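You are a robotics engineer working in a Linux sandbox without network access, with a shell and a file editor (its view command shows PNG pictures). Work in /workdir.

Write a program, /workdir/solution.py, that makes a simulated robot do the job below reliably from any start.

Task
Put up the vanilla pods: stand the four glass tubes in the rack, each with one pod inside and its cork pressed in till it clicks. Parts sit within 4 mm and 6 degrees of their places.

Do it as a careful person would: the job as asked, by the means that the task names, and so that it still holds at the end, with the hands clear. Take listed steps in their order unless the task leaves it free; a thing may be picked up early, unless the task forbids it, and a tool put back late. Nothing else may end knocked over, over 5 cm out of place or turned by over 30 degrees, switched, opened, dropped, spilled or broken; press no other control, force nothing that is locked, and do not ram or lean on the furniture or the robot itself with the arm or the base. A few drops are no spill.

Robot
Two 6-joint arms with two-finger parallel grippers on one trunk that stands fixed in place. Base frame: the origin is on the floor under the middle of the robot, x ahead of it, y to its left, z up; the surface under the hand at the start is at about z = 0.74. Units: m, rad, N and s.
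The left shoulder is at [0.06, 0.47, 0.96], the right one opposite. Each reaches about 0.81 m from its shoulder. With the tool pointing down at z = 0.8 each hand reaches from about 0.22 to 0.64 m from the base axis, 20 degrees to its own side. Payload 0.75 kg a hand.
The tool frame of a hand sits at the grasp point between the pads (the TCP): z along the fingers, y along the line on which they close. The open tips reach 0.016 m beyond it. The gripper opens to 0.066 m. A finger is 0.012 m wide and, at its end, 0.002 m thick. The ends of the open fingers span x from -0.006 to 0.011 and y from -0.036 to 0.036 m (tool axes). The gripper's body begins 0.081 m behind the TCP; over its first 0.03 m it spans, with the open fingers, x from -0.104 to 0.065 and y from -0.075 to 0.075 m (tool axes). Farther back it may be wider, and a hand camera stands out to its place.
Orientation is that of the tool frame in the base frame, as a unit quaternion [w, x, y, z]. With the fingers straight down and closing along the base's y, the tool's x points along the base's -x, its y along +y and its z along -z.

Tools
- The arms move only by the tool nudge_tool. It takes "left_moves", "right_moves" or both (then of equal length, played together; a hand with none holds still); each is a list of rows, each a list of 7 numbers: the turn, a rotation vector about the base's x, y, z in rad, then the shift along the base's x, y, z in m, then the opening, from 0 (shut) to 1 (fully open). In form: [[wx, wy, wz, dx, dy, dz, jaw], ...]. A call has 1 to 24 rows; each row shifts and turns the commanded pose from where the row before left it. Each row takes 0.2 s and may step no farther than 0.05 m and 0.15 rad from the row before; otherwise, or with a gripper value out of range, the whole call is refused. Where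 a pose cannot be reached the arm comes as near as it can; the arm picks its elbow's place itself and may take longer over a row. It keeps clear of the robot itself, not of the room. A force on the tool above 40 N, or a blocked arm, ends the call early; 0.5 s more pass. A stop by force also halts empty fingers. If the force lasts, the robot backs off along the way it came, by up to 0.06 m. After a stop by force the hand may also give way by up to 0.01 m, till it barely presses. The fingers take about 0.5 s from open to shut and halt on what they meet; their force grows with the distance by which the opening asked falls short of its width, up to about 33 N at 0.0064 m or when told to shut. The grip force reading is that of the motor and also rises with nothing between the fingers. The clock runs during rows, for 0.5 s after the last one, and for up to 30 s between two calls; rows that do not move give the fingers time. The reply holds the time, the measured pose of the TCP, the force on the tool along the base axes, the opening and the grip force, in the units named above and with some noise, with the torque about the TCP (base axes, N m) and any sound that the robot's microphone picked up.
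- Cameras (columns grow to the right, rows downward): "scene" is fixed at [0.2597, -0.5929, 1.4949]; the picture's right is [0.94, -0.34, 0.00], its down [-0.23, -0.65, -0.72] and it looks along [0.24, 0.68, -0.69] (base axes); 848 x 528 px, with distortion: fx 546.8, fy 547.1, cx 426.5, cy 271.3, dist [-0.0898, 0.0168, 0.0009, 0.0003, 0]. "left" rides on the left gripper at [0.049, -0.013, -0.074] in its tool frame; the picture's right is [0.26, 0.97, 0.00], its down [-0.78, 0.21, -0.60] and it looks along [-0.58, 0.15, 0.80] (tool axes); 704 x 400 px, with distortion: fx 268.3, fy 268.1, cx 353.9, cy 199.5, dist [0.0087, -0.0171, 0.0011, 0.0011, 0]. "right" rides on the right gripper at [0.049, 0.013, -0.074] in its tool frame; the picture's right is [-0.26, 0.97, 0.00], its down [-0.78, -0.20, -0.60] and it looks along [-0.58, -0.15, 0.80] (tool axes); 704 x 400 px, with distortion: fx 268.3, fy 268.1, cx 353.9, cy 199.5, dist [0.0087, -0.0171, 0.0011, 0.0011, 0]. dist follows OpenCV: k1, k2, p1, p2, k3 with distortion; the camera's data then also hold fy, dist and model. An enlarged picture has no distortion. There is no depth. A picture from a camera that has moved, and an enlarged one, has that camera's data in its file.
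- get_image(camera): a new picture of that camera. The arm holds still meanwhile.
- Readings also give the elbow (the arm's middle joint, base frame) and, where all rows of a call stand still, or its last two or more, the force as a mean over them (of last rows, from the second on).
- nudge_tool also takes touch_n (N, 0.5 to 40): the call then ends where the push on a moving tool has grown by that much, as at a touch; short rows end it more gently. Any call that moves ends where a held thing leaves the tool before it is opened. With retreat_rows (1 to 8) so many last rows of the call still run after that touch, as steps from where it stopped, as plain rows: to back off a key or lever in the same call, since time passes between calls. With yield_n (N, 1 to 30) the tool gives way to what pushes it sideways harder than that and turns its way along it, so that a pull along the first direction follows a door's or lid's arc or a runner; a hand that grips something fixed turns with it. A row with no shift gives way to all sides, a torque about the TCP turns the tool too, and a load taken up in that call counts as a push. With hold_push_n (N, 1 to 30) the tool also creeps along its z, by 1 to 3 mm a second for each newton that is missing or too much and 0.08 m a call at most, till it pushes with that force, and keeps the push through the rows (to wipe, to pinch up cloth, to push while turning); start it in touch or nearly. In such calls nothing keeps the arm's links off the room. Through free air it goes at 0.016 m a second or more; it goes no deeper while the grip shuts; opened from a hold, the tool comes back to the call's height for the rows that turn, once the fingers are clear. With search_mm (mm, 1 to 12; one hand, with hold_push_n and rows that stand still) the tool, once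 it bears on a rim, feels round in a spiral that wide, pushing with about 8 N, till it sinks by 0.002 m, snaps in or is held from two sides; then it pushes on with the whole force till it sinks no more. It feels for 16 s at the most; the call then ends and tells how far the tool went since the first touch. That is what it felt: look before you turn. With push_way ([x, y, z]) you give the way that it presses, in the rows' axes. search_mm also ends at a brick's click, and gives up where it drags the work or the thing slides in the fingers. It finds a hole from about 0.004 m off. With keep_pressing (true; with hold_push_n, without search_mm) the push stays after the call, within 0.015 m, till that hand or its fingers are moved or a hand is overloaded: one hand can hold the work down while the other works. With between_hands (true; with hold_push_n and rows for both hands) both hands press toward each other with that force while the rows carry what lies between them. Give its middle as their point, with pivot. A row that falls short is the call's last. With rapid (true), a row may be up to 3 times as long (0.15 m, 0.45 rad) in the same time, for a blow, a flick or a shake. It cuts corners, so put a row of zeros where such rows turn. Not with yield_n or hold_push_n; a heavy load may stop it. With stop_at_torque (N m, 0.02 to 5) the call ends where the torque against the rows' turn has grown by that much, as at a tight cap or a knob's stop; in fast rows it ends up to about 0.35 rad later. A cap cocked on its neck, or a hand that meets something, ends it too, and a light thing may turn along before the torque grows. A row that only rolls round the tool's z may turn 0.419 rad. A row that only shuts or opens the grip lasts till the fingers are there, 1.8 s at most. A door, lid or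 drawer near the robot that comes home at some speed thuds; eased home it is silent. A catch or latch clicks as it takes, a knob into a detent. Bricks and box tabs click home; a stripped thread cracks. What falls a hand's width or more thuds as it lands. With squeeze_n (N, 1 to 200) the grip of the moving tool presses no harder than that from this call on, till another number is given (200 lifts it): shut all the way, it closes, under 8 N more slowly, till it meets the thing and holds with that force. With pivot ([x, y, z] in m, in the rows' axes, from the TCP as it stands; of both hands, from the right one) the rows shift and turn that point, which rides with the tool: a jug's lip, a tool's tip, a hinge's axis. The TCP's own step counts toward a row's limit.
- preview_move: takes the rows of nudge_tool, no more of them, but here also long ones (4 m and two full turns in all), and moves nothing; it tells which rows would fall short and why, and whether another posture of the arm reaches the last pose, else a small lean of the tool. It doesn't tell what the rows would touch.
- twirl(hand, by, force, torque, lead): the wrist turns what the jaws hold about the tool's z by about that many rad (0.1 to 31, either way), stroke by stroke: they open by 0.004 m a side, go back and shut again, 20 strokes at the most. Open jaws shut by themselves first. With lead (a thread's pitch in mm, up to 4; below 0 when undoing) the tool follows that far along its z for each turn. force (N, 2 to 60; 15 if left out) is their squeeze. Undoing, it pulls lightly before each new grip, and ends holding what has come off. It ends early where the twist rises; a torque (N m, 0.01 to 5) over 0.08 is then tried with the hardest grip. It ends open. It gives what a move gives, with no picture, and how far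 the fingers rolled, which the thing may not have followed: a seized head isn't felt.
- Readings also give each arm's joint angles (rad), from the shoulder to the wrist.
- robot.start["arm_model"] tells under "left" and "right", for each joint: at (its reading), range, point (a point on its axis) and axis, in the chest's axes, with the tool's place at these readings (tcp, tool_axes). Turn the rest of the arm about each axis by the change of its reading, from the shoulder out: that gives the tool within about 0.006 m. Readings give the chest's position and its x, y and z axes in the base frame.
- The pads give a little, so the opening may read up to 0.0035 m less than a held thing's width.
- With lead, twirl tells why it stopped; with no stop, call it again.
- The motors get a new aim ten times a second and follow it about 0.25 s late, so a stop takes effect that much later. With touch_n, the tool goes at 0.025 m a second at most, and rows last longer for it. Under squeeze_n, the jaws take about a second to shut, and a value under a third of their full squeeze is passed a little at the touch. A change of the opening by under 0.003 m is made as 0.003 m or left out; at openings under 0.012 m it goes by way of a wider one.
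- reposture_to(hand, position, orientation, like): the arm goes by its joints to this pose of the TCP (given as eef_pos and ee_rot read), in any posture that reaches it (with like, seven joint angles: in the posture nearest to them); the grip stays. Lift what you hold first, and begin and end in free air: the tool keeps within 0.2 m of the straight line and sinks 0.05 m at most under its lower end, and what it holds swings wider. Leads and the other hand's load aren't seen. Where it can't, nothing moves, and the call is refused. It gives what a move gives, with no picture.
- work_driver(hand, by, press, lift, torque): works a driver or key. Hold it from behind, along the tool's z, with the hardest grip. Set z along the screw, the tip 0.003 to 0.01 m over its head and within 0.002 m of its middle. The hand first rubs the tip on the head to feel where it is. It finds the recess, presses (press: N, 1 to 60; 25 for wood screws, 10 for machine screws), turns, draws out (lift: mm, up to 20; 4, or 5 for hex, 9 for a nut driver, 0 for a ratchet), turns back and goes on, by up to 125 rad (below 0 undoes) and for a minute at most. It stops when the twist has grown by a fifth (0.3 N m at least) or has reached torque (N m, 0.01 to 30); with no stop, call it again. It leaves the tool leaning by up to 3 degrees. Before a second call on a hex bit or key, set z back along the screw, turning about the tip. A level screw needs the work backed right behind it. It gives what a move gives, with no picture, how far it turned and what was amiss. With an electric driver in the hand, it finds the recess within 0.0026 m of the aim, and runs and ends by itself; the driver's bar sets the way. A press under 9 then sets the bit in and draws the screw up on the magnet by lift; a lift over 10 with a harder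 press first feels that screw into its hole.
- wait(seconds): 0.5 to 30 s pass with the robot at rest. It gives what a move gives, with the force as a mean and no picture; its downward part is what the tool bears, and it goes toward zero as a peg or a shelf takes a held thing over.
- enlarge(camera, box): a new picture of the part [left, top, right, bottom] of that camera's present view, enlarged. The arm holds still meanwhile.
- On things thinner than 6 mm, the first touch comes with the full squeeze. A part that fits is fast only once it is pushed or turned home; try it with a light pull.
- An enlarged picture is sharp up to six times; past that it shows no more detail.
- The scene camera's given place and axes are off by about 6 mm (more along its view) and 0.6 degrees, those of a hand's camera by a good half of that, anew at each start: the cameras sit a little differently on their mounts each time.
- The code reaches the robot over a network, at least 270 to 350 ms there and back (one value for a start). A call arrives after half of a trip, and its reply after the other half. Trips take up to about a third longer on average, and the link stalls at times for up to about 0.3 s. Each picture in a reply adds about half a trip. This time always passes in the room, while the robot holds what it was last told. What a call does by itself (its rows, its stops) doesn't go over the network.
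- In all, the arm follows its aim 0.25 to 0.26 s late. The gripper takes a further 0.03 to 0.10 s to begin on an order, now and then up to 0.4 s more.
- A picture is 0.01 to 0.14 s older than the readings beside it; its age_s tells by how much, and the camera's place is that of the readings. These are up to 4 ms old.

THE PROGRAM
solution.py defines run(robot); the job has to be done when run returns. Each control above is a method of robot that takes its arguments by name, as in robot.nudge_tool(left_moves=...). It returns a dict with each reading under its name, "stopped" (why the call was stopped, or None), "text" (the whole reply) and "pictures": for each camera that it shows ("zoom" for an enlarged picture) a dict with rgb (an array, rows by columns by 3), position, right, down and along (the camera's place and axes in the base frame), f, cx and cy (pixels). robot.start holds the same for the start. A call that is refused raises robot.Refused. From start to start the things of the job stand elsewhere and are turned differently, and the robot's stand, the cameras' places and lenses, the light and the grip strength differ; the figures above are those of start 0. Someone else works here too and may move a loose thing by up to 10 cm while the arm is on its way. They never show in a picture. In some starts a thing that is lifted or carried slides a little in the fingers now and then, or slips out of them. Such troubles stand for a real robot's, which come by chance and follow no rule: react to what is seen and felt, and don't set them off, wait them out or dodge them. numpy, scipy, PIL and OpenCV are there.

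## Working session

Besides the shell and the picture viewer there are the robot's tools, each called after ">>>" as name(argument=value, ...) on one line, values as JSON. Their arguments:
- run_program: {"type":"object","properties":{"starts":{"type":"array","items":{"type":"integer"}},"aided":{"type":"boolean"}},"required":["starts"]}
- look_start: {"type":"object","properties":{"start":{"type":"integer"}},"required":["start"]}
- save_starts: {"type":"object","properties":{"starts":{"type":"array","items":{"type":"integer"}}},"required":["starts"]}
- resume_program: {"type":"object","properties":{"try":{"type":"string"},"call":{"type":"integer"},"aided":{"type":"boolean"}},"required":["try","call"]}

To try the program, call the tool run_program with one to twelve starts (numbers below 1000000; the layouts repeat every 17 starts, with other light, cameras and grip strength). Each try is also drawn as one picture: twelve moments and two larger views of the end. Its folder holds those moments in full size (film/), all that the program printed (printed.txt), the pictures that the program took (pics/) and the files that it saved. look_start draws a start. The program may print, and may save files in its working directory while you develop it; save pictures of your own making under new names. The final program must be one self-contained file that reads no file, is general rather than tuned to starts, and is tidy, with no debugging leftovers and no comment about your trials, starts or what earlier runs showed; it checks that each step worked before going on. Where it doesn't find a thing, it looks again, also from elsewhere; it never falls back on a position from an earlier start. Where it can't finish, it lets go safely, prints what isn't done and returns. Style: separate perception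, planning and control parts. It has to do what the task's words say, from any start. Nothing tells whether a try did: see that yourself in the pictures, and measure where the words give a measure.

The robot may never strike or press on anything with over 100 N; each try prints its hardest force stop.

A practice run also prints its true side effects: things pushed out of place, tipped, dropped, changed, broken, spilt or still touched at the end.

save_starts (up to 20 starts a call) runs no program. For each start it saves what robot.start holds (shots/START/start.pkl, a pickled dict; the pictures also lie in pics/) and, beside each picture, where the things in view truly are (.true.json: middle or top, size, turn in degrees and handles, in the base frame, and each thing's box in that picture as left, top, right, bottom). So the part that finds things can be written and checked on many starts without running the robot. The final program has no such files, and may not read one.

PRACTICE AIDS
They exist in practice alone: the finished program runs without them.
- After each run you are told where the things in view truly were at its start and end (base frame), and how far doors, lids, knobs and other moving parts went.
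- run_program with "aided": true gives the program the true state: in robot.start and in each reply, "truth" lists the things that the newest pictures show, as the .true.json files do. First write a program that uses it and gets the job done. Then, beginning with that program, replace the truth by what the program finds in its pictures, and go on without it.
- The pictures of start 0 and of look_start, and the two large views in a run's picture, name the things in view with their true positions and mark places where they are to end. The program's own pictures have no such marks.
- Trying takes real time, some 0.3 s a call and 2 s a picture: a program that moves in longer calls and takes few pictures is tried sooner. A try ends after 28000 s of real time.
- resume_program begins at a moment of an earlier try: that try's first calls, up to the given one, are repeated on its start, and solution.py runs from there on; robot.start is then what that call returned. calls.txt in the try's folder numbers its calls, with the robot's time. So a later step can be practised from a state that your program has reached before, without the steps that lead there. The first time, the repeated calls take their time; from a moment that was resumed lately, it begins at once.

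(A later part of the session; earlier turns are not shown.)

```bash
cd /workdir && sed -n 301,600p src/c_plan.py
```

```text
    """For each row of tool poses that take a part, the best one and its cost."""
    tools, cost = raised(tools, part.kind, floor_under(part, world))
    cost += pick_cost(arm, tools, part.kind, world_solids(world, [part]))
    cost += 6 * tools[..., 2, 1] ** 2 + 5 * max(0.0, 0.45 - part.score)
    for miss in world.misses:
        cost += 2 / (1 + (((tools - miss) / [1, 1, 1, 0.03]) ** 2).sum((-1, -2)))
    return tools[np.arange(len(tools)), cost.argmin(1)], cost.min(1)


def square_picks(arm, world, part, grips):
    """For each grip, the best tool pose that takes the part with it, and its cost."""
    level = np.arctan2(part.pose[2, 1], part.pose[2, 0])
    return rated_picks(arm, world, part, part.pose @ turn(2, level + SPINS) @ grips[:, None])


def skew_picks(arm, world, part):
    """Tool poses and costs for a lying tube or pod that the shutting fingers may swing about the vertical."""
    kind, solids, plans = part.kind, world_solids(world, [part]), []
    spins = turn(2, np.arctan2(-part.pose[2, 1], -part.pose[2, 0]) + np.radians(np.arange(-42, 43, 7)))
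    for height, skew in zip(*grid(np.linspace(-0.38, 0.38, 7) * LENGTH[kind], np.radians([0, -20, 20, -40, 40]))):
        pivot = carry(part.pose, height * UP[None])[0]
        swung = shift(pivot) @ turn(2, np.linspace(0, skew, 7)) @ shift(-pivot) @ part.pose
        room = gap(carry(swung, spine(kind, 20)), solids).min(1)
        if not skew or room.min() > np.clip(room[0], RADIUS[kind] - 0.004, RADIUS[kind]) - 0.001:
            grips = grips_at(kind, [height], range(30, 151, 8))[0]
            tools, cost = rated_picks(arm, world, part, swung[-1] @ spins @ grips[:, None])
            plans.append((tools, cost + 3 * skew ** 2 + 3 * tools[:, 2, 0] ** 2 + (height / 0.08) ** 2))
    return [np.concatenate(column) for column in zip(*plans)]


def tight_picks(arm, world, part):
    """Tool poses and costs for a part in a tight place: also higher up, off centre, or askew about the vertical."""
    level = np.arctan2(part.pose[2, 1], part.pose[2, 0])
    square = part.pose @ turn(2, level + SPINS) @ grips_for(part.kind)[0][:, None]
    square = square[(square[..., 2, 2] < -0.5) & (joint_margin(arm.solve(square)) > 0)]
    middle, plans = shift(part.pose[:3, 3]), []
    for skew, aside, lift in zip(*grid(np.radians([0, -18, 18, -35, 35]), (0, -0.003, 0.003), (0, 0.004))):
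        tools = lifted(middle @ turn(2, skew) @ inverse(middle) @ square @ shift([0, aside, 0]), lift)
        tools, cost = rated_picks(arm, world, part, tools[:, None])
        plans.append((tools, cost + 6 * skew ** 2 + (aside / 0.004) ** 2 + (lift / 0.004) ** 2))
    return [np.concatenate(column) for column in zip(*plans)]


def in_fingers(pick, part):
    """Pose of a part in the tool frame, once the fingers have shut on it and swung it square to their pads."""
    in_hand, pads = inverse(pick) @ part.pose, np.array([PAD_X, 0, HANDLING[part.kind].depth])
    return least_motion(axis_pose(pads, in_hand[:3, 2]), axis_pose(pads, in_hand[:3, 2] * [1, 0, 1])) @ in_hand


def best_places(arm, world, kind, hole, in_hand, solids):
    """For each pose in the hand, the best tool pose that puts the part in place, and its cost."""
    held = np.repeat(in_hand, len(SPINS), 0)
    tools = place_poses(world, kind, hole, held, np.tile(SPINS, len(in_hand)))
    cost = place_cost(arm, tools, Part(kind, held), solids).reshape(len(in_hand), -1)
    return tools.reshape(cost.shape + (4, 4))[np.arange(len(in_hand)), cost.argmin(1)], cost.min(1)


def plan_transfer(arm, world, part, hole):
    """Cost and pick pose of the best way to bring a loose part straight to its place."""
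    grips, cost = grips_for(part.kind)
    picks, picking = square_picks(arm, world, part, grips)
    cost = cost + picking
    live = np.isfinite(cost)
    if live.any():
        cost[live] += best_places(arm, world, part.kind, hole, inverse(grips[live]),
                                  world_solids(world, [part]))[1]
    return cost.min(), picks[cost.argmin()]


def lying_poses(kind):
    """Poses in which a part may be laid on the free table."""
    x, y, heading, tilt = grid((0.28, 0.34, 0.40), (-0.32, -0.24, -0.16, 0.22, 0.32, 0.42), SPINS[::4],
                               np.radians([0, 64, 90, 105, 180] if kind == "cork" else [90]))
    height = TABLE + 0.001 + RADIUS[kind] * np.sin(tilt) + LENGTH[kind] / 2 * np.abs(np.cos(tilt))
    return shift(np.column_stack([x, y, height])) @ turn(2, heading) @ turn(1, tilt)


def level_grips(arm, poses, kind, grips, solids):
    """Tool poses [pose, grip] that hold parts on the table from above, and their costs."""
    level = np.arctan2(grips[:, 0, 1], grips[:, 1, 1])
    tools = poses[:, None] @ turn(2, np.array([level, level + np.pi]))[:, None] @ grips
    tools = np.where((tools[0, ..., 2, 2] < tools[1, ..., 2, 2] + 0.01)[..., None, None], tools[0], tools[1])
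    tools, cost = raised(tools, kind, TABLE)
    return tools, cost + pick_cost(arm, tools, kind, solids)


def plan_laying(arm, world, kind, grips, hole):
    """For each grip, the tool pose and cost of laying a part down where it is easy to bring to its hole."""
    solids = world_solids(world)
    poses = lying_poses(kind)
    poses = poses[gap(carry(poses, spine(kind, 5)), solids[1:]).min(-1) > RADIUS[kind] + 0.025]
    tools, cost = level_grips(arm, poses, kind, grips, solids)
    later, onward = grips_for(kind)
    onward = onward + best_places(arm, world, kind, hole, inverse(later), solids)[1]
    live = np.isfinite(onward)
    onward = (level_grips(arm, poses, kind, later[live], solids)[1] + onward[live]).min(1, initial=8.0)
    cost += (onward + 4 * np.abs(poses[:, 2, 2]))[:, None]
    return tools[cost.argmin(0), np.arange(len(grips))], cost.min(0)


def plan_relay(arm, world, part, hole):
    """Cost and pick pose of the best way to lay an awkward part down anew."""
    if part.kind == "cork" or abs(part.pose[2, 2]) > 0.7:
        picks, cost = square_picks(arm, world, part, grips_for(part.kind)[0])
        if part.kind == "cork" and not np.isfinite(cost).any():
            picks, cost = map(np.concatenate, zip((picks, cost), tight_picks(arm, world, part)))
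    else:
        picks, cost = skew_picks(arm, world, part)
    best = np.argsort(cost)[:60]
    picks, cost, live = picks[best], cost[best], np.isfinite(cost[best])
    if live.any():
        grips = inverse(np.array([in_fingers(pick, part) for pick in picks[live]]))
        cost[live] += plan_laying(arm, world, part.kind, grips, hole)[1]
    return cost.min(), picks[cost.argmin()]


def plan_pick(arms, world, parts, hole):
    """The best arm, part and pick pose, or None; a part that can go straight to the hole comes first."""
    best, lowest = None, np.inf
    for planner in (plan_transfer, plan_relay):
        for arm, part in itertools.product(arms, parts) if lowest > 5 else ():
            cost, pick = planner(arm, world, part, hole)
            if cost < lowest:
                best, lowest = (arm, part, pick), cost
    return best


def plan_press(arm, world, hole):
    """Cost and tool pose of the best way to set the shut fingertips on top of a cork."""
    lean, heading, roll = grid(np.radians([0, 10, 20, 30, 40]), SPINS[::2], SPINS[::4])
    top = world.seat("cork", hole) @ shift(LENGTH["cork"] / 2 * UP)
    tools = top @ turn(2, heading) @ turn(1, np.pi - lean) @ turn(2, roll) @ shift(-FINGERTIP)
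    solids = world_solids(world)
    cost = station_cost(arm, [(lifted(tools, height), 0.0, solids, None, room)
                              for height, room in ((0.008, 0.002), (STANDOFF, 0.02))])
    cost += 4 * lean ** 2 + 3 * tools[:, 2, 0] ** 2
    return cost.min(), tools[cost.argmin()]


RACK_GOAL = np.array([0.385, 0.025, -0.22])  # where both hands reach over all holes
RACK_SLACK = np.array([0.03, 0.04, 0.28])
RACK_GYRATION = 0.059


def rack_offset(places):
    """How far the rack is from its goal; up to one is near enough."""
    offset = places - RACK_GOAL
    offset[..., 2] = (offset[..., 2] + np.pi / 2) % np.pi - np.pi / 2
    return np.linalg.norm(offset / RACK_SLACK, axis=-1)


def trail(place, handles, paths, steering):
    """Places of the rack as a point of its long axis is drawn along each path and steered by so many rad a metre."""
    yaws = [np.full(len(paths), place[2])]
    for step in np.diff(paths, axis=1).transpose(1, 2, 0):
        across = step[1] * np.cos(yaws[-1]) - step[0] * np.sin(yaws[-1])
        yaws.append(yaws[-1] + across * handles / (handles ** 2 + RACK_GYRATION ** 2) + steering * np.hypot(*step))
    yaws = np.array(yaws).T
    return np.dstack([paths - handles[:, None, None] * np.dstack([np.cos(yaws), np.sin(yaws)]), yaws])


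def drag_routes(world, count=16000):
    """Handles, rack places and costs of ways to slide the rack toward its goal, the best first."""
    random, place = np.random.default_rng(0), world.fixtures["rack"]
    kinds = np.column_stack(grid([-0.092, -0.06, -0.03, 0.0, 0.03, 0.06, 0.092], [0.5, 1.0]))
    group = random.integers(len(kinds), size=count)
    handles, extent = kinds[group].T
    start = place[:2] + np.outer(handles, [np.cos(place[2]), np.sin(place[2])])
    goal = RACK_GOAL[:2] + np.outer(handles * random.choice([-1, 1], count), [1, RACK_GOAL[2]])
    end = start + extent[:, None] * (goal - start) + random.normal(0, 0.025, (count, 2))
    bend = (start + end) / 2 + random.normal(0, 0.25, (count, 2)) * np.linalg.norm(end - start, axis=1)[:, None]
    share = np.linspace(0, 1, 13)[:, None]
    paths = (1 - share) ** 2 * start[:, None] + 2 * share * (1 - share) * bend[:, None] + share ** 2 * end[:, None]
    steering = random.uniform(-4, 4, count)
    places = trail(place, handles, paths, steering)
    length = np.linalg.norm(np.diff(paths, axis=1), axis=2).sum(1)
    cost = (rack_offset(places[:, -1]) ** 2 + 2 * length + 0.3 * np.abs(np.diff(places[..., 2])).sum(1)
            + 0.03 * steering ** 2)

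    def leading(number):
        return np.concatenate([np.argsort(np.where(group == k, cost, np.inf))[:number] for k in range(len(kinds))])

    live = leading(200)
    cost[np.setdiff1d(np.arange(count), live)] = np.inf
    poses = flat_pose(*places[live].transpose(2, 0, 1))
    fixed = world_solids(World(world.fixtures), ["rack"])[1:]
    parts = [solid for part in world.loose for solid in part_solids(part.kind, part.pose)]
    for solids, level, weight in ((fixed, TABLE - 0.05, 10.0), (parts, TABLE + 0.006, 0.5)):
        room = gap(carry(poses, rectangle_edges(RACK_FOOT_HALF, level, 13)[0]), solids).min(-1)
        cost[live] += weight * np.clip((np.minimum(room[:, :1], 0.02) - room) / 0.02, 0, 2).max(1) ** 2
    return [(handles[k], places[k], cost[k]) for k in sorted(leading(6), key=cost.__getitem__)]


def plan_drag(arms, world):
    """Arm, rack places and tool poses that slide the rack nearer, gripped across its block; or None."""
    lean, flip = grid(np.radians(np.arange(-70, 71, 10)), (0, np.pi))
    best, lowest = None, rack_offset(world.fixtures["rack"]) ** 2 + 0.5
    around = world_solids(World(world.fixtures, world.loose), ["rack"])
    own = world_solids(World({"rack": world.fixtures["rack"]}, [], world.filled))
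    for (handle, places, cost), arm in itertools.product(drag_routes(world), arms):
        if cost > lowest or rack_offset(places[-1]) > rack_offset(places[0]) - 0.5:
            continue
        grips = (shift([handle, 0, RACK_TOP - 0.014]) @ turn(1, np.pi - lean) @ turn(2, flip)
                 @ shift([-PAD_X, 0, -0.008]))
        tools = flat_pose(*places.T) @ grips[:, None]
        q = arm.solve(np.concatenate([tools, poised(tools[:, [0, -1]])], 1))
        margin = joint_margin(q).min(1)
        stretch = np.exp(-np.abs(q[..., 2].min(1) - JOINT_LOW[2]) / 0.2)  # it makes the joints' friction read as force
        total = cost + 0.3 * lean ** 2 + np.exp(-np.abs(margin) / 0.1) + 1.5 * stretch
        total[(margin < 0.04) | (np.abs(np.diff(q[:, :-2], axis=1)).max((1, 2)) > 0.5)] = np.inf
        for k in np.argsort(total)[:4]:
            if (total[k] < lowest and clearance(arm, q[k], FULL_OPENING, around).min() > 0.008
                    and clearance(arm, q[k, [0, -2]], FULL_OPENING, own).min() > -0.003):
                best, lowest = (arm, places, tools[k]), total[k]
    return best


def sight(eye, points, solids):
    """Whether each of the points is in plain sight of each eye [..., 3]."""
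    way = eye[..., None, :] - points
    steps = np.minimum(0.022 + 0.012 * np.arange(24) * (1 + np.arange(24) / 16),
                       np.linalg.norm(way, axis=-1, keepdims=True))
    rays = points[:, None] + unit(way)[..., None, :] * steps[..., None]
    return gap(rays, solids).min(-1) > 0.002


def framed(arm, q, points):
    """Whether each of the points is in the picture of the hand's camera, and not behind its fingers."""
    in_tool = carry(inverse(arm.tool(q)), points)
    in_camera, way = carry(inverse(arm.mount), in_tool), in_tool - arm.mount[:3, 3]
    return (np.abs(in_camera[..., :2]) < [1.2, 0.68] * in_camera[..., 2:]).all(-1) & (way[..., 0] > -0.48 * way[..., 2])


def plan_views(arm, q, points, solids, steepness, random):
    """Postures from which a hand's camera sees the points; they look from different sides."""
    middle, slopes = points.mean(0), np.radians([12, 25, 38, 52, 66])
    reach, heading, slope, roll = grid((0.16, 0.21, 0.26, 0.32, 0.4), SPINS[::2],
                                       slopes[slopes > steepness - 0.4], SPINS[::4])
    gaze = shift(middle) @ turn(2, heading) @ turn(1, np.pi / 2 + slope) @ turn(2, roll) @ shift(-np.outer(reach, UP))
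    postures = arm.solve(gaze @ turn(1, 0.22) @ shift(-arm.mount[:3, 3]))
    live = np.flatnonzero(joint_margin(postures) > 0.05)
    live = live[clearance(arm, postures[live], 0.0, solids) > 0.035]
    seen = framed(arm, postures[live], points) & sight(gaze[live, :3, 3], points, solids)
    cost = (4 * reach[live] + 2 * (slope[live] - steepness) ** 2 + 6 * (1 - seen.mean(1))
            + random.uniform(0, 0.3, len(live)))
    best = np.argsort(cost)[:1000]
    postures, heading, cost = postures[live[best]], heading[live[best]], cost[best]
    if len(best) < 2:
        return postures
    travel, alike = cdist(postures, postures, "chebyshev"), np.cos(heading[:, None] - heading)
    pairs = (cost + 0.15 * np.abs(postures - q).max(1))[:, None] + cost + 0.15 * travel + 3 * alike ** 2
    chosen = list(np.unravel_index((pairs + 9 * (travel == 0)).argmin(), pairs.shape))
    while len(chosen) < min(7, len(best)):
        repeats = (3 * np.maximum(alike[chosen], 0) ** 30 + 9 * (travel[chosen] == 0)).sum(0)
        chosen.append((cost + 0.3 * travel[chosen[0]] + repeats).argmin())
    return postures[chosen]


WORK_AREA = box_points(np.linspace(0.2, 0.73, 8), np.linspace(-0.52, 0.65, 14), [TABLE])
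SURVEY_AREAS = [box_points(np.linspace(x - 0.14, x + 0.14, 3), np.linspace(y - 0.2, y + 0.2, 4), [TABLE + 0.02])
                for x in (0.57, 0.34) for y in (0.43, 0.07, -0.29)]


def plan_rest(arm, eye):
    """A posture, folded or swung out to the side, that hides little of the table from the eye."""
    postures = np.vstack([*map(folded, np.radians([0, 25, -20, 50, -45, -75])),
                          np.radians([[yaw, 20, 80, 0, 60, 0] for yaw in (-75, -100)])])
    rays = WORK_AREA[:, None] + (eye - WORK_AREA)[:, None] * np.linspace(0, 1, 60)[:, None]
    hidden = [(gap(rays, arm_solids(arm, q, FULL_OPENING)).min(1) < 0.01).mean() for q in postures]
    cost = hidden + 0.015 * np.abs(postures - postures[0]).sum(1)
    return postures[np.where(clearance(arm, postures, FULL_OPENING, ROOM) > 0.02, cost, np.inf).argmin()]


# Postures, in degrees, from which each hand's camera sees the boards and the rack in varied ways.
CALIBRATION_POSTURES = {
    "left": [[-19, -14, 146, 90, 33, 60], [3, 53, 40, 38, 86, 156], [7, 32, 79, 49, 66, 141],
             [47, 33, 81, -37, 56, 69], [44, 4, 128, -63, 29, 86], [22, 46, 48, -14, 101, -17],
             [15, 44, 67, 54, 77, -53], [37, 43, 48, -13, 84, -158], [65, 36, 80, -57, 76, -115],
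             [63, 20, 95, -63, 48, -112]],
    "right": [[-10, -11, 140, 60, 47, -74], [27, 49, 51, 33, 70, -160], [43, 1, 105, -21, 38, -141],
              [60, 51, 33, -36, 80, -146], [50, 37, 49, -35, 86, -163], [72, 43, 58, -59, 76, -100],
              [28, 55, 46, 59, 63, 48], [12, 48, 57, 64, 77, 99], [76, 48, 55, -46, 68, 87],
              [60, 17, 112, -64, 39, 93]]}
```

```bash
cd /workdir && cat src/b_see.py
```

```text
# =============================================================================
# Perception: views, calibration, finding and fitting things
# =============================================================================

TABLE_TONE = np.array([4.9, -0.4, 0.05])


class Camera:
    """A fixed camera, with the same interface for calibration as an arm."""

    ERROR_SPREAD = [0.006, 0.006, 0.01] + [0.01] * 3

    def __init__(self):
        self.errors = np.zeros(6)
        self.cast = np.zeros(3)

    def corrected(self, reported, q):
        return reported @ twist(self.errors)


def reported_pose(picture):
    pose = shift(picture["position"])
    axes = np.array([picture["right"], picture["down"], picture["along"]], float).T
    pose[:3, :3] = Rotation.from_matrix(axes).as_matrix()
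    return pose


class View:
    """A picture without distortion, its carrier (an arm or the fixed camera) and what hides things."""

    def __init__(self, picture, carrier, q=None, blockers=()):
        self.rgb = np.ascontiguousarray(picture["rgb"])
        self.focal, self.middle = picture["f"], np.array([picture["cx"], picture["cy"]])
        self.reported, self.carrier, self.q = reported_pose(picture), carrier, q
        self.size = np.array(self.rgb.shape[1::-1])
        self.blockers = blockers
        self.maps = {}
        self.refresh()

    def refresh(self):
        """Take over the carrier's calibration and draw how far off the robot is in each pixel."""
        self.pose = self.carrier.corrected(self.reported, self.q)
        self.hidden_beyond = np.full(self.rgb.shape[:2], 9.0, np.float32)
        drawn = [self.project(piece) for arm, q, opening in self.blockers for piece in arm.pieces(q, opening)]
        for pixels, depth in sorted(drawn, key=lambda entry: -entry[1].mean()):
            ahead = depth > 0.012
            if ahead.sum() > 2:
                hull = cv2.convexHull(np.clip(pixels[ahead], -9999, 9999).astype(np.int32))
                cv2.fillConvexPoly(self.hidden_beyond, hull, float(depth[ahead].mean()))
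                cv2.polylines(self.hidden_beyond, [hull], True, float(depth[ahead].mean()), 7)

    def hide_behind(self, solid, depth=0.006, sides_only=False):
        """Note that nothing is seen that lies deeper than `depth` behind the faces of a block."""
        pose, half, _ = solid
        camera = (pose @ self.pose).astype(np.float32)
        columns, rows = (((np.arange(self.size[k]) - self.middle[k]) / self.focal).astype(np.float32) for k in (0, 1))
        enters, leaves = [], []
        for (right, down, along, origin), size in zip(camera[:3], half.astype(np.float32)):
            rays = right * columns + (down * rows + along)[:, None] + np.float32(1e-9)
            a, b = (-size - origin) / rays, (size - origin) / rays
            enters.append(np.minimum(a, b))
            leaves.append(np.maximum(a, b))
        first, last = np.max(enters, 0), np.min(leaves, 0)
        hit = (0 < first) & (first < last) & ((first > enters[2]) | (not sides_only))
        self.hidden_beyond[hit] = np.minimum(self.hidden_beyond, first + depth)[hit]

    def tones(self):
        """Log brightness, red against green and yellow against blue, without the camera's colour cast."""
        mixing = np.array([[0.33, 0.33, 0.33], [2, -2, 0], [0.8, 0.8, -1.6]])
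        return cv2.transform(np.log(self.rgb.astype(np.float32) + 12), np.column_stack([mixing, -self.carrier.cast]))

    def project(self, points, pose=None):
        """Pixels and depths of world points."""
        pose = self.pose if pose is None else pose
        local = (points - pose[:3, 3]) @ pose[:3, :3]
        depth = local[..., 2]
        return local[..., :2] * (self.focal / np.maximum(depth, 0.005))[..., None] + self.middle, depth

    def lookup(self, image, pixels):
        flat = pixels.reshape(-1, 2).astype(np.float32)
        flat = np.resize(flat, (len(flat) // 1024 + 1, 1024, 2))
        values = cv2.remap(image, flat, None, cv2.INTER_LINEAR, borderMode=cv2.BORDER_REPLICATE)
        return values.reshape((-1,) + image.shape[2:])[:pixels.size // 2].reshape(pixels.shape[:-1] + image.shape[2:])

    def shows(self, pixels, depth):
        inside = ((pixels > 2) & (pixels < self.size - 3)).all(-1) & (depth > 0.02)
        return inside & (depth < self.lookup(self.hidden_beyond, pixels))


def rectangle_edges(half, z, count):
    """Points along a rectangle and the outward direction at each."""
    along = np.linspace(-0.9, 0.9, count)
    points, outward = [], []
    for axis, sign in itertools.product((0, 1), (-1, 1)):
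        side = np.zeros((count, 3))
        side[:, axis], side[:, 1 - axis], side[:, 2] = sign * half[axis], along * half[1 - axis], z
        points.append(side)
        outward.append(np.tile(sign * np.eye(3)[axis], (count, 1)))
    return np.vstack(points), np.vstack(outward)


def circle(count):
    angles = np.arange(count) * 2 * np.pi / count
    return np.stack([np.cos(angles), np.sin(angles), 0 * angles], -1)


def fixture_edges(name):
    """Points on a fixture's upper edges, their outward directions, and which lie round holes."""
    if name != "rack":
        points, outward = rectangle_edges(BOARD_HALF[name], BOARD_TOP, 14)
        return points, outward, np.zeros(len(points), bool)
    points, outward = rectangle_edges(RACK_BLOCK_HALF, RACK_TOP, 8)
    rims = [HOLE_RADIUS * circle(12) + [x, 0, RACK_TOP] for x in HOLES]
    return (np.vstack([points] + rims), np.vstack([outward] + [circle(12)] * len(HOLES)),
            np.arange(len(points) + 12 * len(HOLES)) >= len(points))


def warmth(view):
    """Red against green: wood stands out from the table whatever the light."""
    rgb = cv2.GaussianBlur(view.rgb.astype(np.float32), (0, 0), 0.7)
    return (rgb[..., 0] - rgb[..., 1]) / (rgb[..., 0] + rgb[..., 1] + 20)


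def fixture_map(view):
    """Two channels that are high on wood and in holes, scaled so that a clear edge is a step of one."""
    if "fixture" not in view.maps:
        grey = cv2.GaussianBlur(view.rgb.astype(np.float32).mean(2), (0, 0), 0.7)
        view.maps["fixture"] = np.dstack([warmth(view) / 0.11, -np.log(grey + 25) / 0.8])
    return view.maps["fixture"]


def edge_contrast(view, inner, outer, rim, pose=None):
    """Step between points inside and outside of fixture edges, and whether the view shows them."""
    (near, depth), (far, _) = view.project(inner, pose), view.project(outer, pose)
    steps = view.lookup(fixture_map(view), near) - view.lookup(fixture_map(view), far)
    shown = view.shows(far, depth)
    return np.clip(np.where(rim, steps[..., 1], steps[..., 0]), -0.5, 1) * shown, shown


def fixture_score(views, name, places, spread):
    """How well a fixture fits the views at each place (x, y, yaw), from 0 to 1."""
    points, outward, rim = (column[::2] for column in fixture_edges(name))
    ledge = RACK_FOOT_HALF[1] - RACK_BLOCK_HALF[1] if name == "rack" else 0.0
    foot_line = points * [1, 1, 0] + TABLE * UP + (spread + ledge) * outward
    scores = []
    for chunk in np.array_split(places, len(places) // 4000 + 1):
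        poses = flat_pose(*chunk.T)
        inner, outer = (carry(poses, points + sign * spread * outward) for sign in (-1, 1))
        below = carry(poses, foot_line)
        total, count = 0, 0
        for view in views:
            facing = (((view.pose[:3, 3] - inner) * (outer - inner)).sum(-1) > 0) & ~rim
            steps, shown = edge_contrast(view, inner, np.where(facing[..., None], below, outer), rim)
            total, count = total + steps, count + shown
        scores.append(total / np.maximum(count, 1) @ ((1 + rim) / (1 + rim).sum()))
    return np.concatenate(scores)


def climb(score, start, spread, rounds=6, count=120):
    """Maximise a function of parameter rows by sampling round the best ones so far."""
    random = np.random.default_rng(1)
    best, cover = np.array(start, float), np.diag(np.square(spread))
    for _ in range(rounds):
        trials = np.vstack([best, random.multivariate_normal(best, cover, count)])
        values = score(trials)
        elite = trials[np.argsort(-values)[:count // 10]]
        cover = 0.8 * (elite - best).T @ (elite - best) / len(elite) + 0.1 * cover
        best = elite[0]
    return best, values.max()


FIXTURE_RANGE = {  # x, y, yaw
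    "tube board": ((0.44, 0.70), (0.18, 0.58), (-0.45, 0.45)),
    "pod board": ((0.44, 0.70), (-0.38, 0.02), (-0.45, 0.45)),
    "rack": ((0.27, 0.73), (-0.22, 0.36), (-np.pi / 2, np.pi / 2))}


def find_fixture(views, name, spans):
    """Place (x, y, yaw) of a board or of the rack within the spans, or None."""
    steps = np.array([0.012, 0.012, 0.12])
    places = np.column_stack(grid(*[np.arange(*span, step) for span, step in zip(spans, steps)]))
    seeds = places[np.argsort(-fixture_score(views, name, places, 0.009))[:4]]
    place, score = max((climb(lambda rows: fixture_score(views, name, rows, 0.004), seed, steps / 2)
                        for seed in seeds), key=lambda found: found[1])
    return place if score > 0.4 else None


def find_fixtures(views):
    """Places of the boards and the rack, each from the first view that shows it well."""
    fixtures = {}
    for (name, spans), view in itertools.product(FIXTURE_RANGE.items(), views):
        if name not in fixtures and (place := find_fixture([view], name, spans)) is not None:
            fixtures[name] = place
    return fixtures


def follow_fixture(views, name, place):
    """Place of a fixture that may have been moved; the known one holds unless another fits clearly better."""
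    reach = np.array([0.13, 0.13, FIXTURE_RANGE[name][2][1]])
    found = find_fixture(views, name, np.column_stack([place - reach, place + reach]))
    if found is None:
        return place
    found[2] = place[2] + (found[2] - place[2] + np.pi / 2) % np.pi - np.pi / 2
    known, new = fixture_score(views, name, np.array([place, found]), 0.004)
    return found if new > known + 0.08 else place


def refit_rack(views, place):
    """Exact place of the rack, which is within millimetres of the given one; or None."""
    fixtures = {"rack": place.copy()}
    for reach, softness in ((0.02, 2.0), (0.012, 1.0), (0.008, 0.7)):
        adjust(views, [match_edges(view, fixtures, reach) for view in views], fixtures, [], softness)
    return fixtures["rack"] if fixture_score(views, "rack", fixtures["rack"][None], 0.004)[0] > 0.3 else None


def rack_outline(place, top=RACK_TOP):
    return carry(flat_pose(*place), box_points([-0.13, 0.13], [-0.06, 0.06], [TABLE, top]))


def placed_edges(fixtures):
    """Edge points, outward directions and rim flags of all fixtures, in the world."""
    columns = []
    for name, place in fixtures.items():
        points, outward, rim = fixture_edges(name)
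        pose = flat_pose(*place)
        columns.append((carry(pose, points), outward @ pose[:3, :3].T, rim))
    return [np.concatenate(column) for column in zip(*columns)]


def aim_roughly(view, fixtures):
    """Match the fixtures' edges by turning the camera only. Returns edge indices, pixels and normals."""
    points, outward, rim = placed_edges(fixtures)
    spread = np.minimum(0.022 * np.linalg.norm(points - view.pose[:3, 3], axis=1), 0.009)[:, None] * outward
    probes = [carry(inverse(view.pose), points + sign * spread) for sign in (-1, 1)]

    def score(turns):
        spins = twist(np.column_stack([0 * turns, turns]))
        inner, outer = (carry(inverse(spins), each) for each in probes)
        return edge_contrast(view, inner, outer, rim, np.eye(4))[0].sum(-1)

    span = np.radians(np.arange(-9, 9.1, 1.2))
    turns = np.column_stack(grid(span, span, span[1::3]))
    best, _ = climb(score, turns[score(turns).argmax()], np.radians([0.7, 0.7, 1.5]), 3)
    return match_edges(view, fixtures, 0.02, view.pose @ twist(np.r_[0, 0, 0, best]))


def match_edges(view, fixtures, reach, pose=None):
    """Find the fixtures' edges within the angle `reach` of where they should be."""
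    pose = view.pose if pose is None else pose
    points, outward, rim = placed_edges(fixtures)
    pixels, depth = view.project(points, pose)
    along = unit(view.project(points + 1e-4 * np.cross(outward, UP), pose)[0] - pixels)
    normals = along[:, ::-1] * [1, -1]
    normals *= np.sign(((view.project(points + 1e-4 * outward, pose)[0] - pixels) * normals).sum(1))[:, None]
    width = max(1.0, view.focal * 0.0008 / np.linalg.norm(points.mean(0) - pose[:3, 3]))
    span = max(2.0, reach * view.focal * min(1.0, 0.35 / np.linalg.norm(points.mean(0) - pose[:3, 3])))
    offsets = np.arange(-int(4 * span / width) - 4, int(4 * span / width) + 5) * width / 4
    probes = pixels[:, None] + normals[:, None] * offsets[:, None]
    values = view.lookup(fixture_map(view), probes)
    colours = view.lookup(view.rgb.astype(np.float32), probes)
    profile = np.where(rim[:, None], -colours.mean(-1), colours[..., 0] - colours[..., 1])
    fall = cv2.blur(profile[:, :-8] - profile[:, 8:], (3, 1))
    peak = fall.argmax(1)
    rows = np.arange(len(points))
    step = (values[rows, peak] - values[rows, peak + 8])[rows, rim.astype(int)]
    found = probes[rows, peak + 4]
    faces_away = ((pose[:3, 3] - points) * outward).sum(1) < 0
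    good = (view.shows(found, depth) & (rim | faces_away) & (step > 0.35)
            & (peak > 0) & (peak < fall.shape[1] - 1))
    return np.flatnonzero(good), found[good], normals[good]


def adjust(views, matches, fixtures, carriers, softness):
    """Bundle adjustment of the fixtures' places and the carriers' errors; returns the median miss in pixels."""
    blocks = [carrier.errors for carrier in carriers] + list(fixtures.values())
    priors = np.concatenate([carrier.ERROR_SPREAD for carrier in carriers] + [[0.02, 0.02, 0.1]] * len(fixtures))
    slots = [(values, k) for values in blocks for k in range(len(values))]
    errors = sum(len(carrier.errors) for carrier in carriers)

    def misses(view, match, points):
        indices, pixels, normals = match
        seen = view.project(points[indices], view.carrier.corrected(view.reported, view.q))[0]
        return ((seen - pixels) * normals).sum(1) / max(1.0, view.focal / 1000)

    for _ in range(2):
        points = placed_edges(fixtures)[0]
        now = [misses(view, match, points) for view, match in zip(views, matches)]
        slopes = np.zeros((sum(map(len, now)), len(slots)))
        for column, (values, k) in enumerate(slots):
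            values[k] += 1e-5
            moved = points if column < errors else placed_edges(fixtures)[0]
            slopes[:, column] = 1e5 * np.concatenate([
                misses(view, match, moved) - before if column >= errors or values is view.carrier.errors
                else 0 * before for view, match, before in zip(views, matches, now)])
            values[k] -= 1e-5
        miss = np.concatenate(now)
        weighted = slopes.T / (1 + (miss / softness) ** 2) / max(1.0, softness ** 2)
        pull = np.array([values[k] for values, k in slots]) * (np.arange(len(slots)) < errors) / priors ** 2
        change = np.linalg.solve(weighted @ slopes + np.diag(priors ** -2.0), -weighted @ miss - pull)
        for (values, k), amount in zip(slots, change):
            values[k] += amount
    return float(np.median(np.abs(miss))) if len(miss) else np.inf


def register_on_rack(view, place):
    """Correct a view's pose so that it shows the rack right at its place. Returns whether that worked."""
    fixtures, start, error = {"rack": place}, view.pose, np.zeros(6)
    points, stiffness = placed_edges(fixtures)[0], np.repeat([0.003, 0.004], 3) ** -2.0
    for reach, softness in ((0.03, 3.0), (0.015, 1.5), (0.008, 1.0), (0.006, 0.7)):
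        indices, pixels, normals = match_edges(view, fixtures, reach)
        miss, *moved = (((view.project(points[indices], start @ twist(error + step))[0] - pixels) * normals).sum(1)
                        / max(1.0, view.focal / 1000) for step in 1e-5 * np.eye(7, 6, -1))
        slopes = 1e5 * (np.array(moved) - miss)
        weighted = slopes / (1 + (miss / softness) ** 2) / max(1.0, softness ** 2)
        error -= np.linalg.solve(weighted @ slopes.T + np.diag(stiffness), weighted @ miss + stiffness * error)
        view.pose = start @ twist(error)
    agreeing = normals[np.abs(miss) < 1]
    return np.linalg.eigvalsh(agreeing.T @ agreeing)[0] > 2.5


def balance_colours(views, fixtures):
    """Set each camera's colour cast so that the bare table has its usual tone."""
    points = WORK_AREA[gap(WORK_AREA, world_solids(World(fixtures))[1:]) > 0.04]
    samples = {}
    for view in views:
        pixels, depth = view.project(points)
        samples.setdefault(view.carrier, []).extend(view.lookup(view.tones(), pixels)[view.shows(pixels, depth)])
    for carrier, tones in samples.items():
        carrier.cast += (np.median(tones, 0) - TABLE_TONE) * [0, 1, 1]


def calibrate(views, fixtures):
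    """Estimate the errors of the arms and cameras. Returns whether all of them fit their views well."""
    carriers = list(dict.fromkeys(view.carrier for view in views))
    matches = [aim_roughly(view, fixtures) if view.q is not None else match_edges(view, fixtures, 0.03)
               for view in views]
    for softness in (20, 8, 3):
        adjust(views, matches, fixtures, carriers, softness)
    for reach, softness in ((0.03, 2.5), (0.02, 1.5), (0.012, 1.0), (0.008, 0.7)):
        for view in views:
            view.refresh()
        if reach == 0.02:
            for name, place in fixtures.items():
                place[:] = climb(lambda rows: fixture_score(views, name, rows, 0.005), place, [0.01, 0.01, 0.02], 4)[0]
        matches = [match_edges(view, fixtures, reach) for view in views]
        miss = adjust(views, matches, fixtures, carriers, softness)
    for view in views:
        view.refresh()
    good = [view.carrier for view, match in zip(views, matches) if len(match[0]) > 15]
    return miss < 0.5 and all(good.count(carrier) >= 6 for carrier in carriers if isinstance(carrier, Arm))
```

>>> run_program(starts=[89,90,91,92,93,94,95])

```text
start 89: the program ran to its end; ended at 1858 s after 708 calls; force stops 0; side effects: none; picture: runs/028_start89/film.png
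truly, at the start (base frame, m): tube rack middle [0.541, 0.018, 0.769], turned -153.0 degrees; glass tube middle [0.562, 0.449, 0.767], turned 102.0 degrees; glass tube middle [0.573, 0.393, 0.767], turned 102.0 degrees; glass tube middle [0.587, 0.331, 0.767], turned 102.0 degrees; glass tube middle [0.599, 0.273, 0.767], turned 102.0 degrees; whole vanilla pod middle [0.603, -0.121, 0.764], turned 90.0 degrees; whole vanilla pod middle [0.603, -0.173, 0.764], turned 90.0 degrees; whole vanilla pod middle [0.603, -0.225, 0.764], turned 90.0 degrees; whole vanilla pod middle [0.603, -0.277, 0.764], turned 90.0 degrees; cork middle [0.508, -0.175, 0.762], turned 0.0 degrees; cork middle [0.626, -0.365, 0.753], turned -139.0 degrees; cork middle [0.46, -0.208, 0.762], turned -124.0 degrees; cork middle [0.45, -0.105, 0.762], turned -178.0 degrees; pod board middle [0.568, -0.2, 0.753], turned -90.0 degrees
truly, at the end (base frame, m): tube rack middle [0.389, 0.037, 0.769], turned 169.0 degrees; glass tube middle [0.466, 0.022, 0.84], turned 13.0 degrees; glass tube middle [0.415, 0.032, 0.84], turned -18.0 degrees; glass tube middle [0.364, 0.041, 0.84], turned -4.0 degrees; glass tube middle [0.313, 0.051, 0.84], turned 1.0 degrees; whole vanilla pod middle [0.31, 0.053, 0.83], turned 143.0 degrees; whole vanilla pod middle [0.361, 0.042, 0.83], turned 146.0 degrees; whole vanilla pod middle [0.412, 0.033, 0.83], turned 171.0 degrees; whole vanilla pod middle [0.462, 0.023, 0.83], turned 176.0 degrees; cork middle [0.415, 0.032, 0.924], turned 81.0 degrees; cork middle [0.313, 0.051, 0.924], turned -131.0 degrees; cork middle [0.364, 0.041, 0.924], turned -177.0 degrees; cork middle [0.466, 0.022, 0.924], turned -116.0 degrees
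Setback: the rack is not where it was seen.
All four tubes stand in the rack, each with a pod inside and its cork clicked in.

start 90: the program ran to its end; ended at 2067 s after 783 calls; force stops 0; side effects: none; picture: runs/028_start90/film.png
truly, at the start (base frame, m): tube rack middle [0.54, 0.049, 0.769], turned -145.0 degrees; glass tube middle [0.561, 0.443, 0.767], turned 100.0 degrees; glass tube middle [0.571, 0.388, 0.767], turned 100.0 degrees; glass tube middle [0.583, 0.325, 0.767], turned 100.0 degrees; glass tube middle [0.594, 0.266, 0.767], turned 100.0 degrees; whole vanilla pod middle [0.597, -0.124, 0.764], turned 93.0 degrees; whole vanilla pod middle [0.6, -0.176, 0.764], turned 93.0 degrees; whole vanilla pod middle [0.603, -0.227, 0.764], turned 93.0 degrees; whole vanilla pod middle [0.606, -0.279, 0.764], turned 93.0 degrees; cork middle [0.478, -0.236, 0.763], turned 60.0 degrees; cork middle [0.475, -0.184, 0.763], turned -87.0 degrees; cork middle [0.636, -0.368, 0.753], turned -53.0 degrees; cork middle [0.5, -0.307, 0.762], turned 99.0 degrees; pod board middle [0.566, -0.205, 0.753], turned -87.0 degrees; tube board middle [0.577, 0.356, 0.751], turned -80.0 degrees
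truly, at the end (base frame, m): tube rack middle [0.394, 0.029, 0.769], turned 173.0 degrees; glass tube middle [0.368, 0.031, 0.84], turned -3.0 degrees; glass tube middle [0.471, 0.02, 0.84], turned -4.0 degrees; glass tube middle [0.42, 0.025, 0.84], turned 2.0 degrees; glass tube middle [0.317, 0.037, 0.84], turned 4.0 degrees; whole vanilla pod middle [0.314, 0.038, 0.83], turned 173.0 degrees; whole vanilla pod middle [0.365, 0.031, 0.83], turned 171.0 degrees; whole vanilla pod middle [0.415, 0.025, 0.83], turned -176.0 degrees; whole vanilla pod middle [0.468, 0.018, 0.83], turned -165.0 degrees; cork middle [0.368, 0.031, 0.924], turned 11.0 degrees; cork middle [0.42, 0.025, 0.924], turned -115.0 degrees; cork middle [0.317, 0.037, 0.924], turned 83.0 degrees; cork middle [0.471, 0.02, 0.924], turned 172.0 degrees
Setback: the right arm stopped: stopped in row 1 (left hand): the held thing left the tool; the commanded pose is now the measured one.
All four tubes stand in the rack, each with a pod inside and its cork clicked in.

start 91: the program ran to its end; ended at 2997 s after 910 calls; force stops 0; side effects: none; picture: runs/028_start91/film.png
truly, at the start (base frame, m): tube rack middle [0.563, 0.07, 0.769], turned 32.0 degrees; glass tube middle [0.591, 0.448, 0.767], turned 82.0 degrees; glass tube middle [0.583, 0.392, 0.767], turned 82.0 degrees; glass tube middle [0.573, 0.329, 0.767], turned 82.0 degrees; glass tube middle [0.565, 0.27, 0.767], turned 82.0 degrees; whole vanilla pod middle [0.603, -0.121, 0.764], turned 90.0 degrees; whole vanilla pod middle [0.603, -0.173, 0.764], turned 90.0 degrees; whole vanilla pod middle [0.603, -0.225, 0.764], turned 90.0 degrees; whole vanilla pod middle [0.603, -0.277, 0.764],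 turned 90.0 degrees; cork middle [0.433, -0.145, 0.753], turned -5.0 degrees; cork middle [0.478, -0.174, 0.763], turned -90.0 degrees; cork middle [0.674, -0.32, 0.753], turned -54.0 degrees; cork middle [0.377, -0.297, 0.753], turned 62.0 degrees; pod board middle [0.568, -0.2, 0.753], turned -90.0 degrees; tube board middle [0.578, 0.361, 0.751], turned -98.0 degrees
truly, at the end (base frame, m): tube rack middle [0.396, 0.025, 0.769], turned -7.0 degrees; glass tube middle [0.591, 0.447, 0.767], turned 82.0 degrees; glass tube middle [0.583, 0.392, 0.767], turned 82.0 degrees; glass tube middle [0.573, 0.329, 0.767], turned 82.0 degrees; glass tube middle [0.473, 0.016, 0.84], turned 11.0 degrees; whole vanilla pod middle [0.244, -0.478, 0.743], turned 91.0 degrees; whole vanilla pod middle [0.34, -0.235, 0.743], turned -89.0 degrees; whole vanilla pod middle [0.47, 0.016, 0.83], turned 161.0 degrees; whole vanilla pod middle [0.337, -0.154, 0.743], turned -119.0 degrees; cork middle [0.433, -0.145, 0.753], turned -5.0 degrees; cork middle [0.479, -0.173, 0.763], turned -90.0 degrees; cork middle [0.674, -0.32, 0.753], turned -54.0 degrees; cork middle [0.377, -0.297, 0.753], turned 62.0 degrees
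Setback: the place is not seen where it was.
Setback: the place is not seen where it was.
Setback: the place is not seen where it was.
Setback: the place is not seen where it was.
Setback: the place is not seen where it was.
Setback: the place is not seen where it was.
Setback: the place is not seen where it was.
Setback: the place is not seen where it was.
Setback: the place is not seen where it was.
Setback: there is no place to lay the pod down.
Setback: there is no place to lay the pod down.
Setback: there is no place to lay the pod down.
Setback: there is no place to lay the pod down.
Setback: there is no place to lay the pod down.
Setback: there is no place to lay the pod down.
Setback: there is no place to lay the pod down.
Setback: there is no place to lay the pod down.
Setback: there is no place to lay the pod down.
Setback: there is no place to lay the pod down.
Setback: there is no place to lay the pod down.
Setback: there is no place to lay the pod down.
Setback: there is no place to lay the pod down.
Setback: there is no place to lay the pod down.
Setback: there is no place to lay the pod down.
Not done: pod at hole 3.
Not done: pod at hole 2.
Not done: pod at hole 1.
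Not done: cork at hole 4.
Not done: cork at hole 3.
Not done: cork at hole 2.
Not done: cork at hole 1.
Not done: click at hole 4.
Not done: click at hole 3.
Not done: click at hole 2.
Not done: click at hole 1.

start 92: the program ran to its end; ended at 2103 s after 740 calls; force stops 0; side effects: none; picture: runs/028_start92/film.png
truly, at the start (base frame, m): tube rack middle [0.603, 0.092, 0.769], turned 8.0 degrees; glass tube middle [0.571, 0.445, 0.767], turned 95.0 degrees; glass tube middle [0.576, 0.389, 0.767], turned 95.0 degrees; glass tube middle [0.582, 0.326, 0.767], turned 95.0 degrees; glass tube middle [0.588, 0.266, 0.767], turned 95.0 degrees; whole vanilla pod middle [0.617, -0.144, 0.764], turned 86.0 degrees; whole vanilla pod middle [0.613, -0.196, 0.764], turned 86.0 degrees; whole vanilla pod middle [0.61, -0.247, 0.764], turned 86.0 degrees; whole vanilla pod middle [0.606, -0.299, 0.764], turned 86.0 degrees; cork middle [0.461, -0.178, 0.762], turned -131.0 degrees; cork middle [0.569, -0.046, 0.753], turned -50.0 degrees; cork middle [0.469, -0.109, 0.762], turned -29.0 degrees; cork middle [0.516, -0.164, 0.762], turned 76.0 degrees; tube board middle [0.579, 0.358, 0.751], turned -85.0 degrees; pod board middle [0.576, -0.22, 0.753], turned -94.0 degrees
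truly, at the end (base frame, m): tube rack middle [0.391, 0.034, 0.769], turned -7.0 degrees; glass tube middle [0.417, 0.031, 0.84], turned -2.0 degrees; glass tube middle [0.468, 0.024, 0.84], turned -5.0 degrees; glass tube middle [0.313, 0.044, 0.84], turned -9.0 degrees; glass tube middle [0.365, 0.037, 0.84], turned -2.0 degrees; whole vanilla pod middle [0.31, 0.044, 0.83], turned 174.0 degrees; whole vanilla pod middle [0.362, 0.035, 0.83], turned -176.0 degrees; whole vanilla pod middle [0.414, 0.031, 0.83], turned 179.0 degrees; whole vanilla pod middle [0.464, 0.024, 0.83], turned 173.0 degrees; cork middle [0.468, 0.025, 0.924], turned -50.0 degrees; cork middle [0.313, 0.044, 0.924], turned 119.0 degrees; cork middle [0.417, 0.031, 0.924], turned -66.0 degrees; cork middle [0.365, 0.037, 0.924], turned 142.0 degrees
All four tubes stand in the rack, each with a pod inside and its cork clicked in.

start 93: the program ran to its end; ended at 1896 s after 675 calls; force stops 0; side effects: none; picture: runs/028_start93/film.png
truly, at the start (base frame, m): tube rack middle [0.579, 0.098, 0.769], turned -31.0 degrees; glass tube middle [0.57, 0.439, 0.767], turned 84.0 degrees; glass tube middle [0.564, 0.383, 0.767], turned 84.0 degrees; glass tube middle [0.557, 0.32, 0.767], turned 84.0 degrees; glass tube middle [0.55, 0.261, 0.767], turned 84.0 degrees; whole vanilla pod middle [0.604, -0.102, 0.764], turned 91.0 degrees; whole vanilla pod middle [0.605, -0.154, 0.764], turned 91.0 degrees; whole vanilla pod middle [0.606, -0.206, 0.764], turned 91.0 degrees; whole vanilla pod middle [0.606, -0.258, 0.764], turned 91.0 degrees; cork middle [0.411, -0.092, 0.754], turned 110.0 degrees; cork middle [0.607, -0.345, 0.753], turned -132.0 degrees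; cork middle [0.481, -0.18, 0.762], turned 114.0 degrees; cork middle [0.506, -0.258, 0.762], turned 135.0 degrees; pod board middle [0.57, -0.182, 0.753], turned -89.0 degrees
truly, at the end (base frame, m): tube rack middle [0.387, 0.026, 0.769], turned -11.0 degrees; glass tube middle [0.361, 0.03, 0.84], turned -9.0 degrees; glass tube middle [0.31, 0.04, 0.84], turned -13.0 degrees; glass tube middle [0.412, 0.02, 0.84], turned 2.0 degrees; glass tube middle [0.463, 0.01, 0.84], turned 17.0 degrees; whole vanilla pod middle [0.31, 0.044, 0.83], turned 94.0 degrees; whole vanilla pod middle [0.357, 0.031, 0.83], turned 129.0 degrees; whole vanilla pod middle [0.408, 0.019, 0.83], turned 170.0 degrees; whole vanilla pod middle [0.459, 0.012, 0.83], turned 180.0 degrees; cork middle [0.361, 0.03, 0.924], turned -149.0 degrees; cork middle [0.31, 0.04, 0.924], turned -175.0 degrees; cork middle [0.463, 0.01, 0.924], turned 77.0 degrees; cork middle [0.412, 0.02, 0.924], turned -150.0 degrees; tube board middle [0.56, 0.352, 0.751], turned -96.0 degrees
Setback: the left arm stopped: stopped in row 6 (left hand): the held thing left the tool; the commanded pose is now the measured one.
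All four tubes stand in the rack, each with a pod inside and its cork clicked in.

start 94: the program ran to its end; ended at 1830 s after 685 calls; force stops 0; side effects: none; picture: runs/028_start94/film.png
truly, at the start (base frame, m): tube rack middle [0.606, 0.114, 0.769], turned 94.0 degrees; glass tube middle [0.573, 0.492, 0.767], turned 84.0 degrees; glass tube middle [0.567, 0.436, 0.767], turned 84.0 degrees; glass tube middle [0.56, 0.372, 0.767], turned 84.0 degrees; glass tube middle [0.553, 0.313, 0.767], turned 84.0 degrees; whole vanilla pod middle [0.603, -0.071, 0.764], turned 90.0 degrees; whole vanilla pod middle [0.603, -0.123, 0.764], turned 90.0 degrees; whole vanilla pod middle [0.603, -0.175, 0.764], turned 90.0 degrees; whole vanilla pod middle [0.603, -0.227, 0.764], turned 90.0 degrees; cork middle [0.478, -0.072, 0.763], turned -90.0 degrees; cork middle [0.478, -0.124, 0.763], turned -90.0 degrees; cork middle [0.478, -0.176, 0.763], turned -90.0 degrees; cork middle [0.463, -0.249, 0.762], turned -4.0 degrees
truly, at the end (base frame, m): tube rack middle [0.391, 0.049, 0.769], turned 168.0 degrees; glass tube middle [0.417, 0.043, 0.84], turned -2.0 degrees; glass tube middle [0.467, 0.033, 0.84], turned -10.0 degrees; glass tube middle [0.365, 0.054, 0.84], turned -7.0 degrees; glass tube middle [0.315, 0.064, 0.84], turned -14.0 degrees; whole vanilla pod middle [0.314, 0.067, 0.83], turned 101.0 degrees; whole vanilla pod middle [0.362, 0.052, 0.83], turned -179.0 degrees; whole vanilla pod middle [0.414, 0.042, 0.83], turned 179.0 degrees; whole vanilla pod middle [0.469, 0.03, 0.83], turned -77.0 degrees; cork middle [0.467, 0.033, 0.924], turned -149.0 degrees; cork middle [0.315, 0.064, 0.924], turned -23.0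 degrees; cork middle [0.365, 0.054, 0.924], turned 0.0 degrees; cork middle [0.417, 0.043, 0.924], turned 155.0 degrees; tube board middle [0.563, 0.403, 0.751], turned -96.0 degrees
All four tubes stand in the rack, each with a pod inside and its cork clicked in.

start 95: the program ran to its end; ended at 1573 s after 609 calls; force stops 0; side effects: none; picture: runs/028_start95/film.png
truly, at the start (base frame, m): tube rack middle [0.585, 0.022, 0.769], turned -62.0 degrees; glass tube middle [0.579, 0.389, 0.767], turned 85.0 degrees; glass tube middle [0.574, 0.333, 0.767], turned 85.0 degrees; glass tube middle [0.568, 0.27, 0.767], turned 85.0 degrees; glass tube middle [0.562, 0.21, 0.767], turned 85.0 degrees; whole vanilla pod middle [0.603, -0.171, 0.764], turned 90.0 degrees; whole vanilla pod middle [0.603, -0.223, 0.764], turned 90.0 degrees; whole vanilla pod middle [0.603, -0.275, 0.764], turned 90.0 degrees; whole vanilla pod middle [0.603, -0.327, 0.764], turned 90.0 degrees; cork middle [0.46, -0.157, 0.762], turned 77.0 degrees; cork middle [0.42, -0.253, 0.754], turned -114.0 degrees; cork middle [0.506, -0.175, 0.762], turned 82.0 degrees; cork middle [0.636, -0.369, 0.753], turned 51.0 degrees; pod board middle [0.568, -0.25, 0.753], turned -90.0 degrees
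truly, at the end (base frame, m): tube rack middle [0.398, 0.034, 0.769], turned -9.0 degrees; glass tube middle [0.475, 0.021, 0.84], turned 11.0 degrees; glass tube middle [0.424, 0.03, 0.84], turned -17.0 degrees; glass tube middle [0.373, 0.037, 0.84], turned -2.0 degrees; glass tube middle [0.322, 0.046, 0.84], turned -7.0 degrees; whole vanilla pod middle [0.318, 0.047, 0.83], turned -178.0 degrees; whole vanilla pod middle [0.421, 0.028, 0.83], turned 170.0 degrees; whole vanilla pod middle [0.376, 0.035, 0.83], turned -50.0 degrees; whole vanilla pod middle [0.471, 0.02, 0.83], turned 178.0 degrees; cork middle [0.475, 0.021, 0.924], turned 159.0 degrees; cork middle [0.373, 0.037, 0.924], turned 31.0 degrees; cork middle [0.424, 0.03, 0.924], turned 141.0 degrees; cork middle [0.322, 0.046, 0.924], turned 5.0 degrees
All four tubes stand in the rack, each with a pod inside and its cork clicked in.
```

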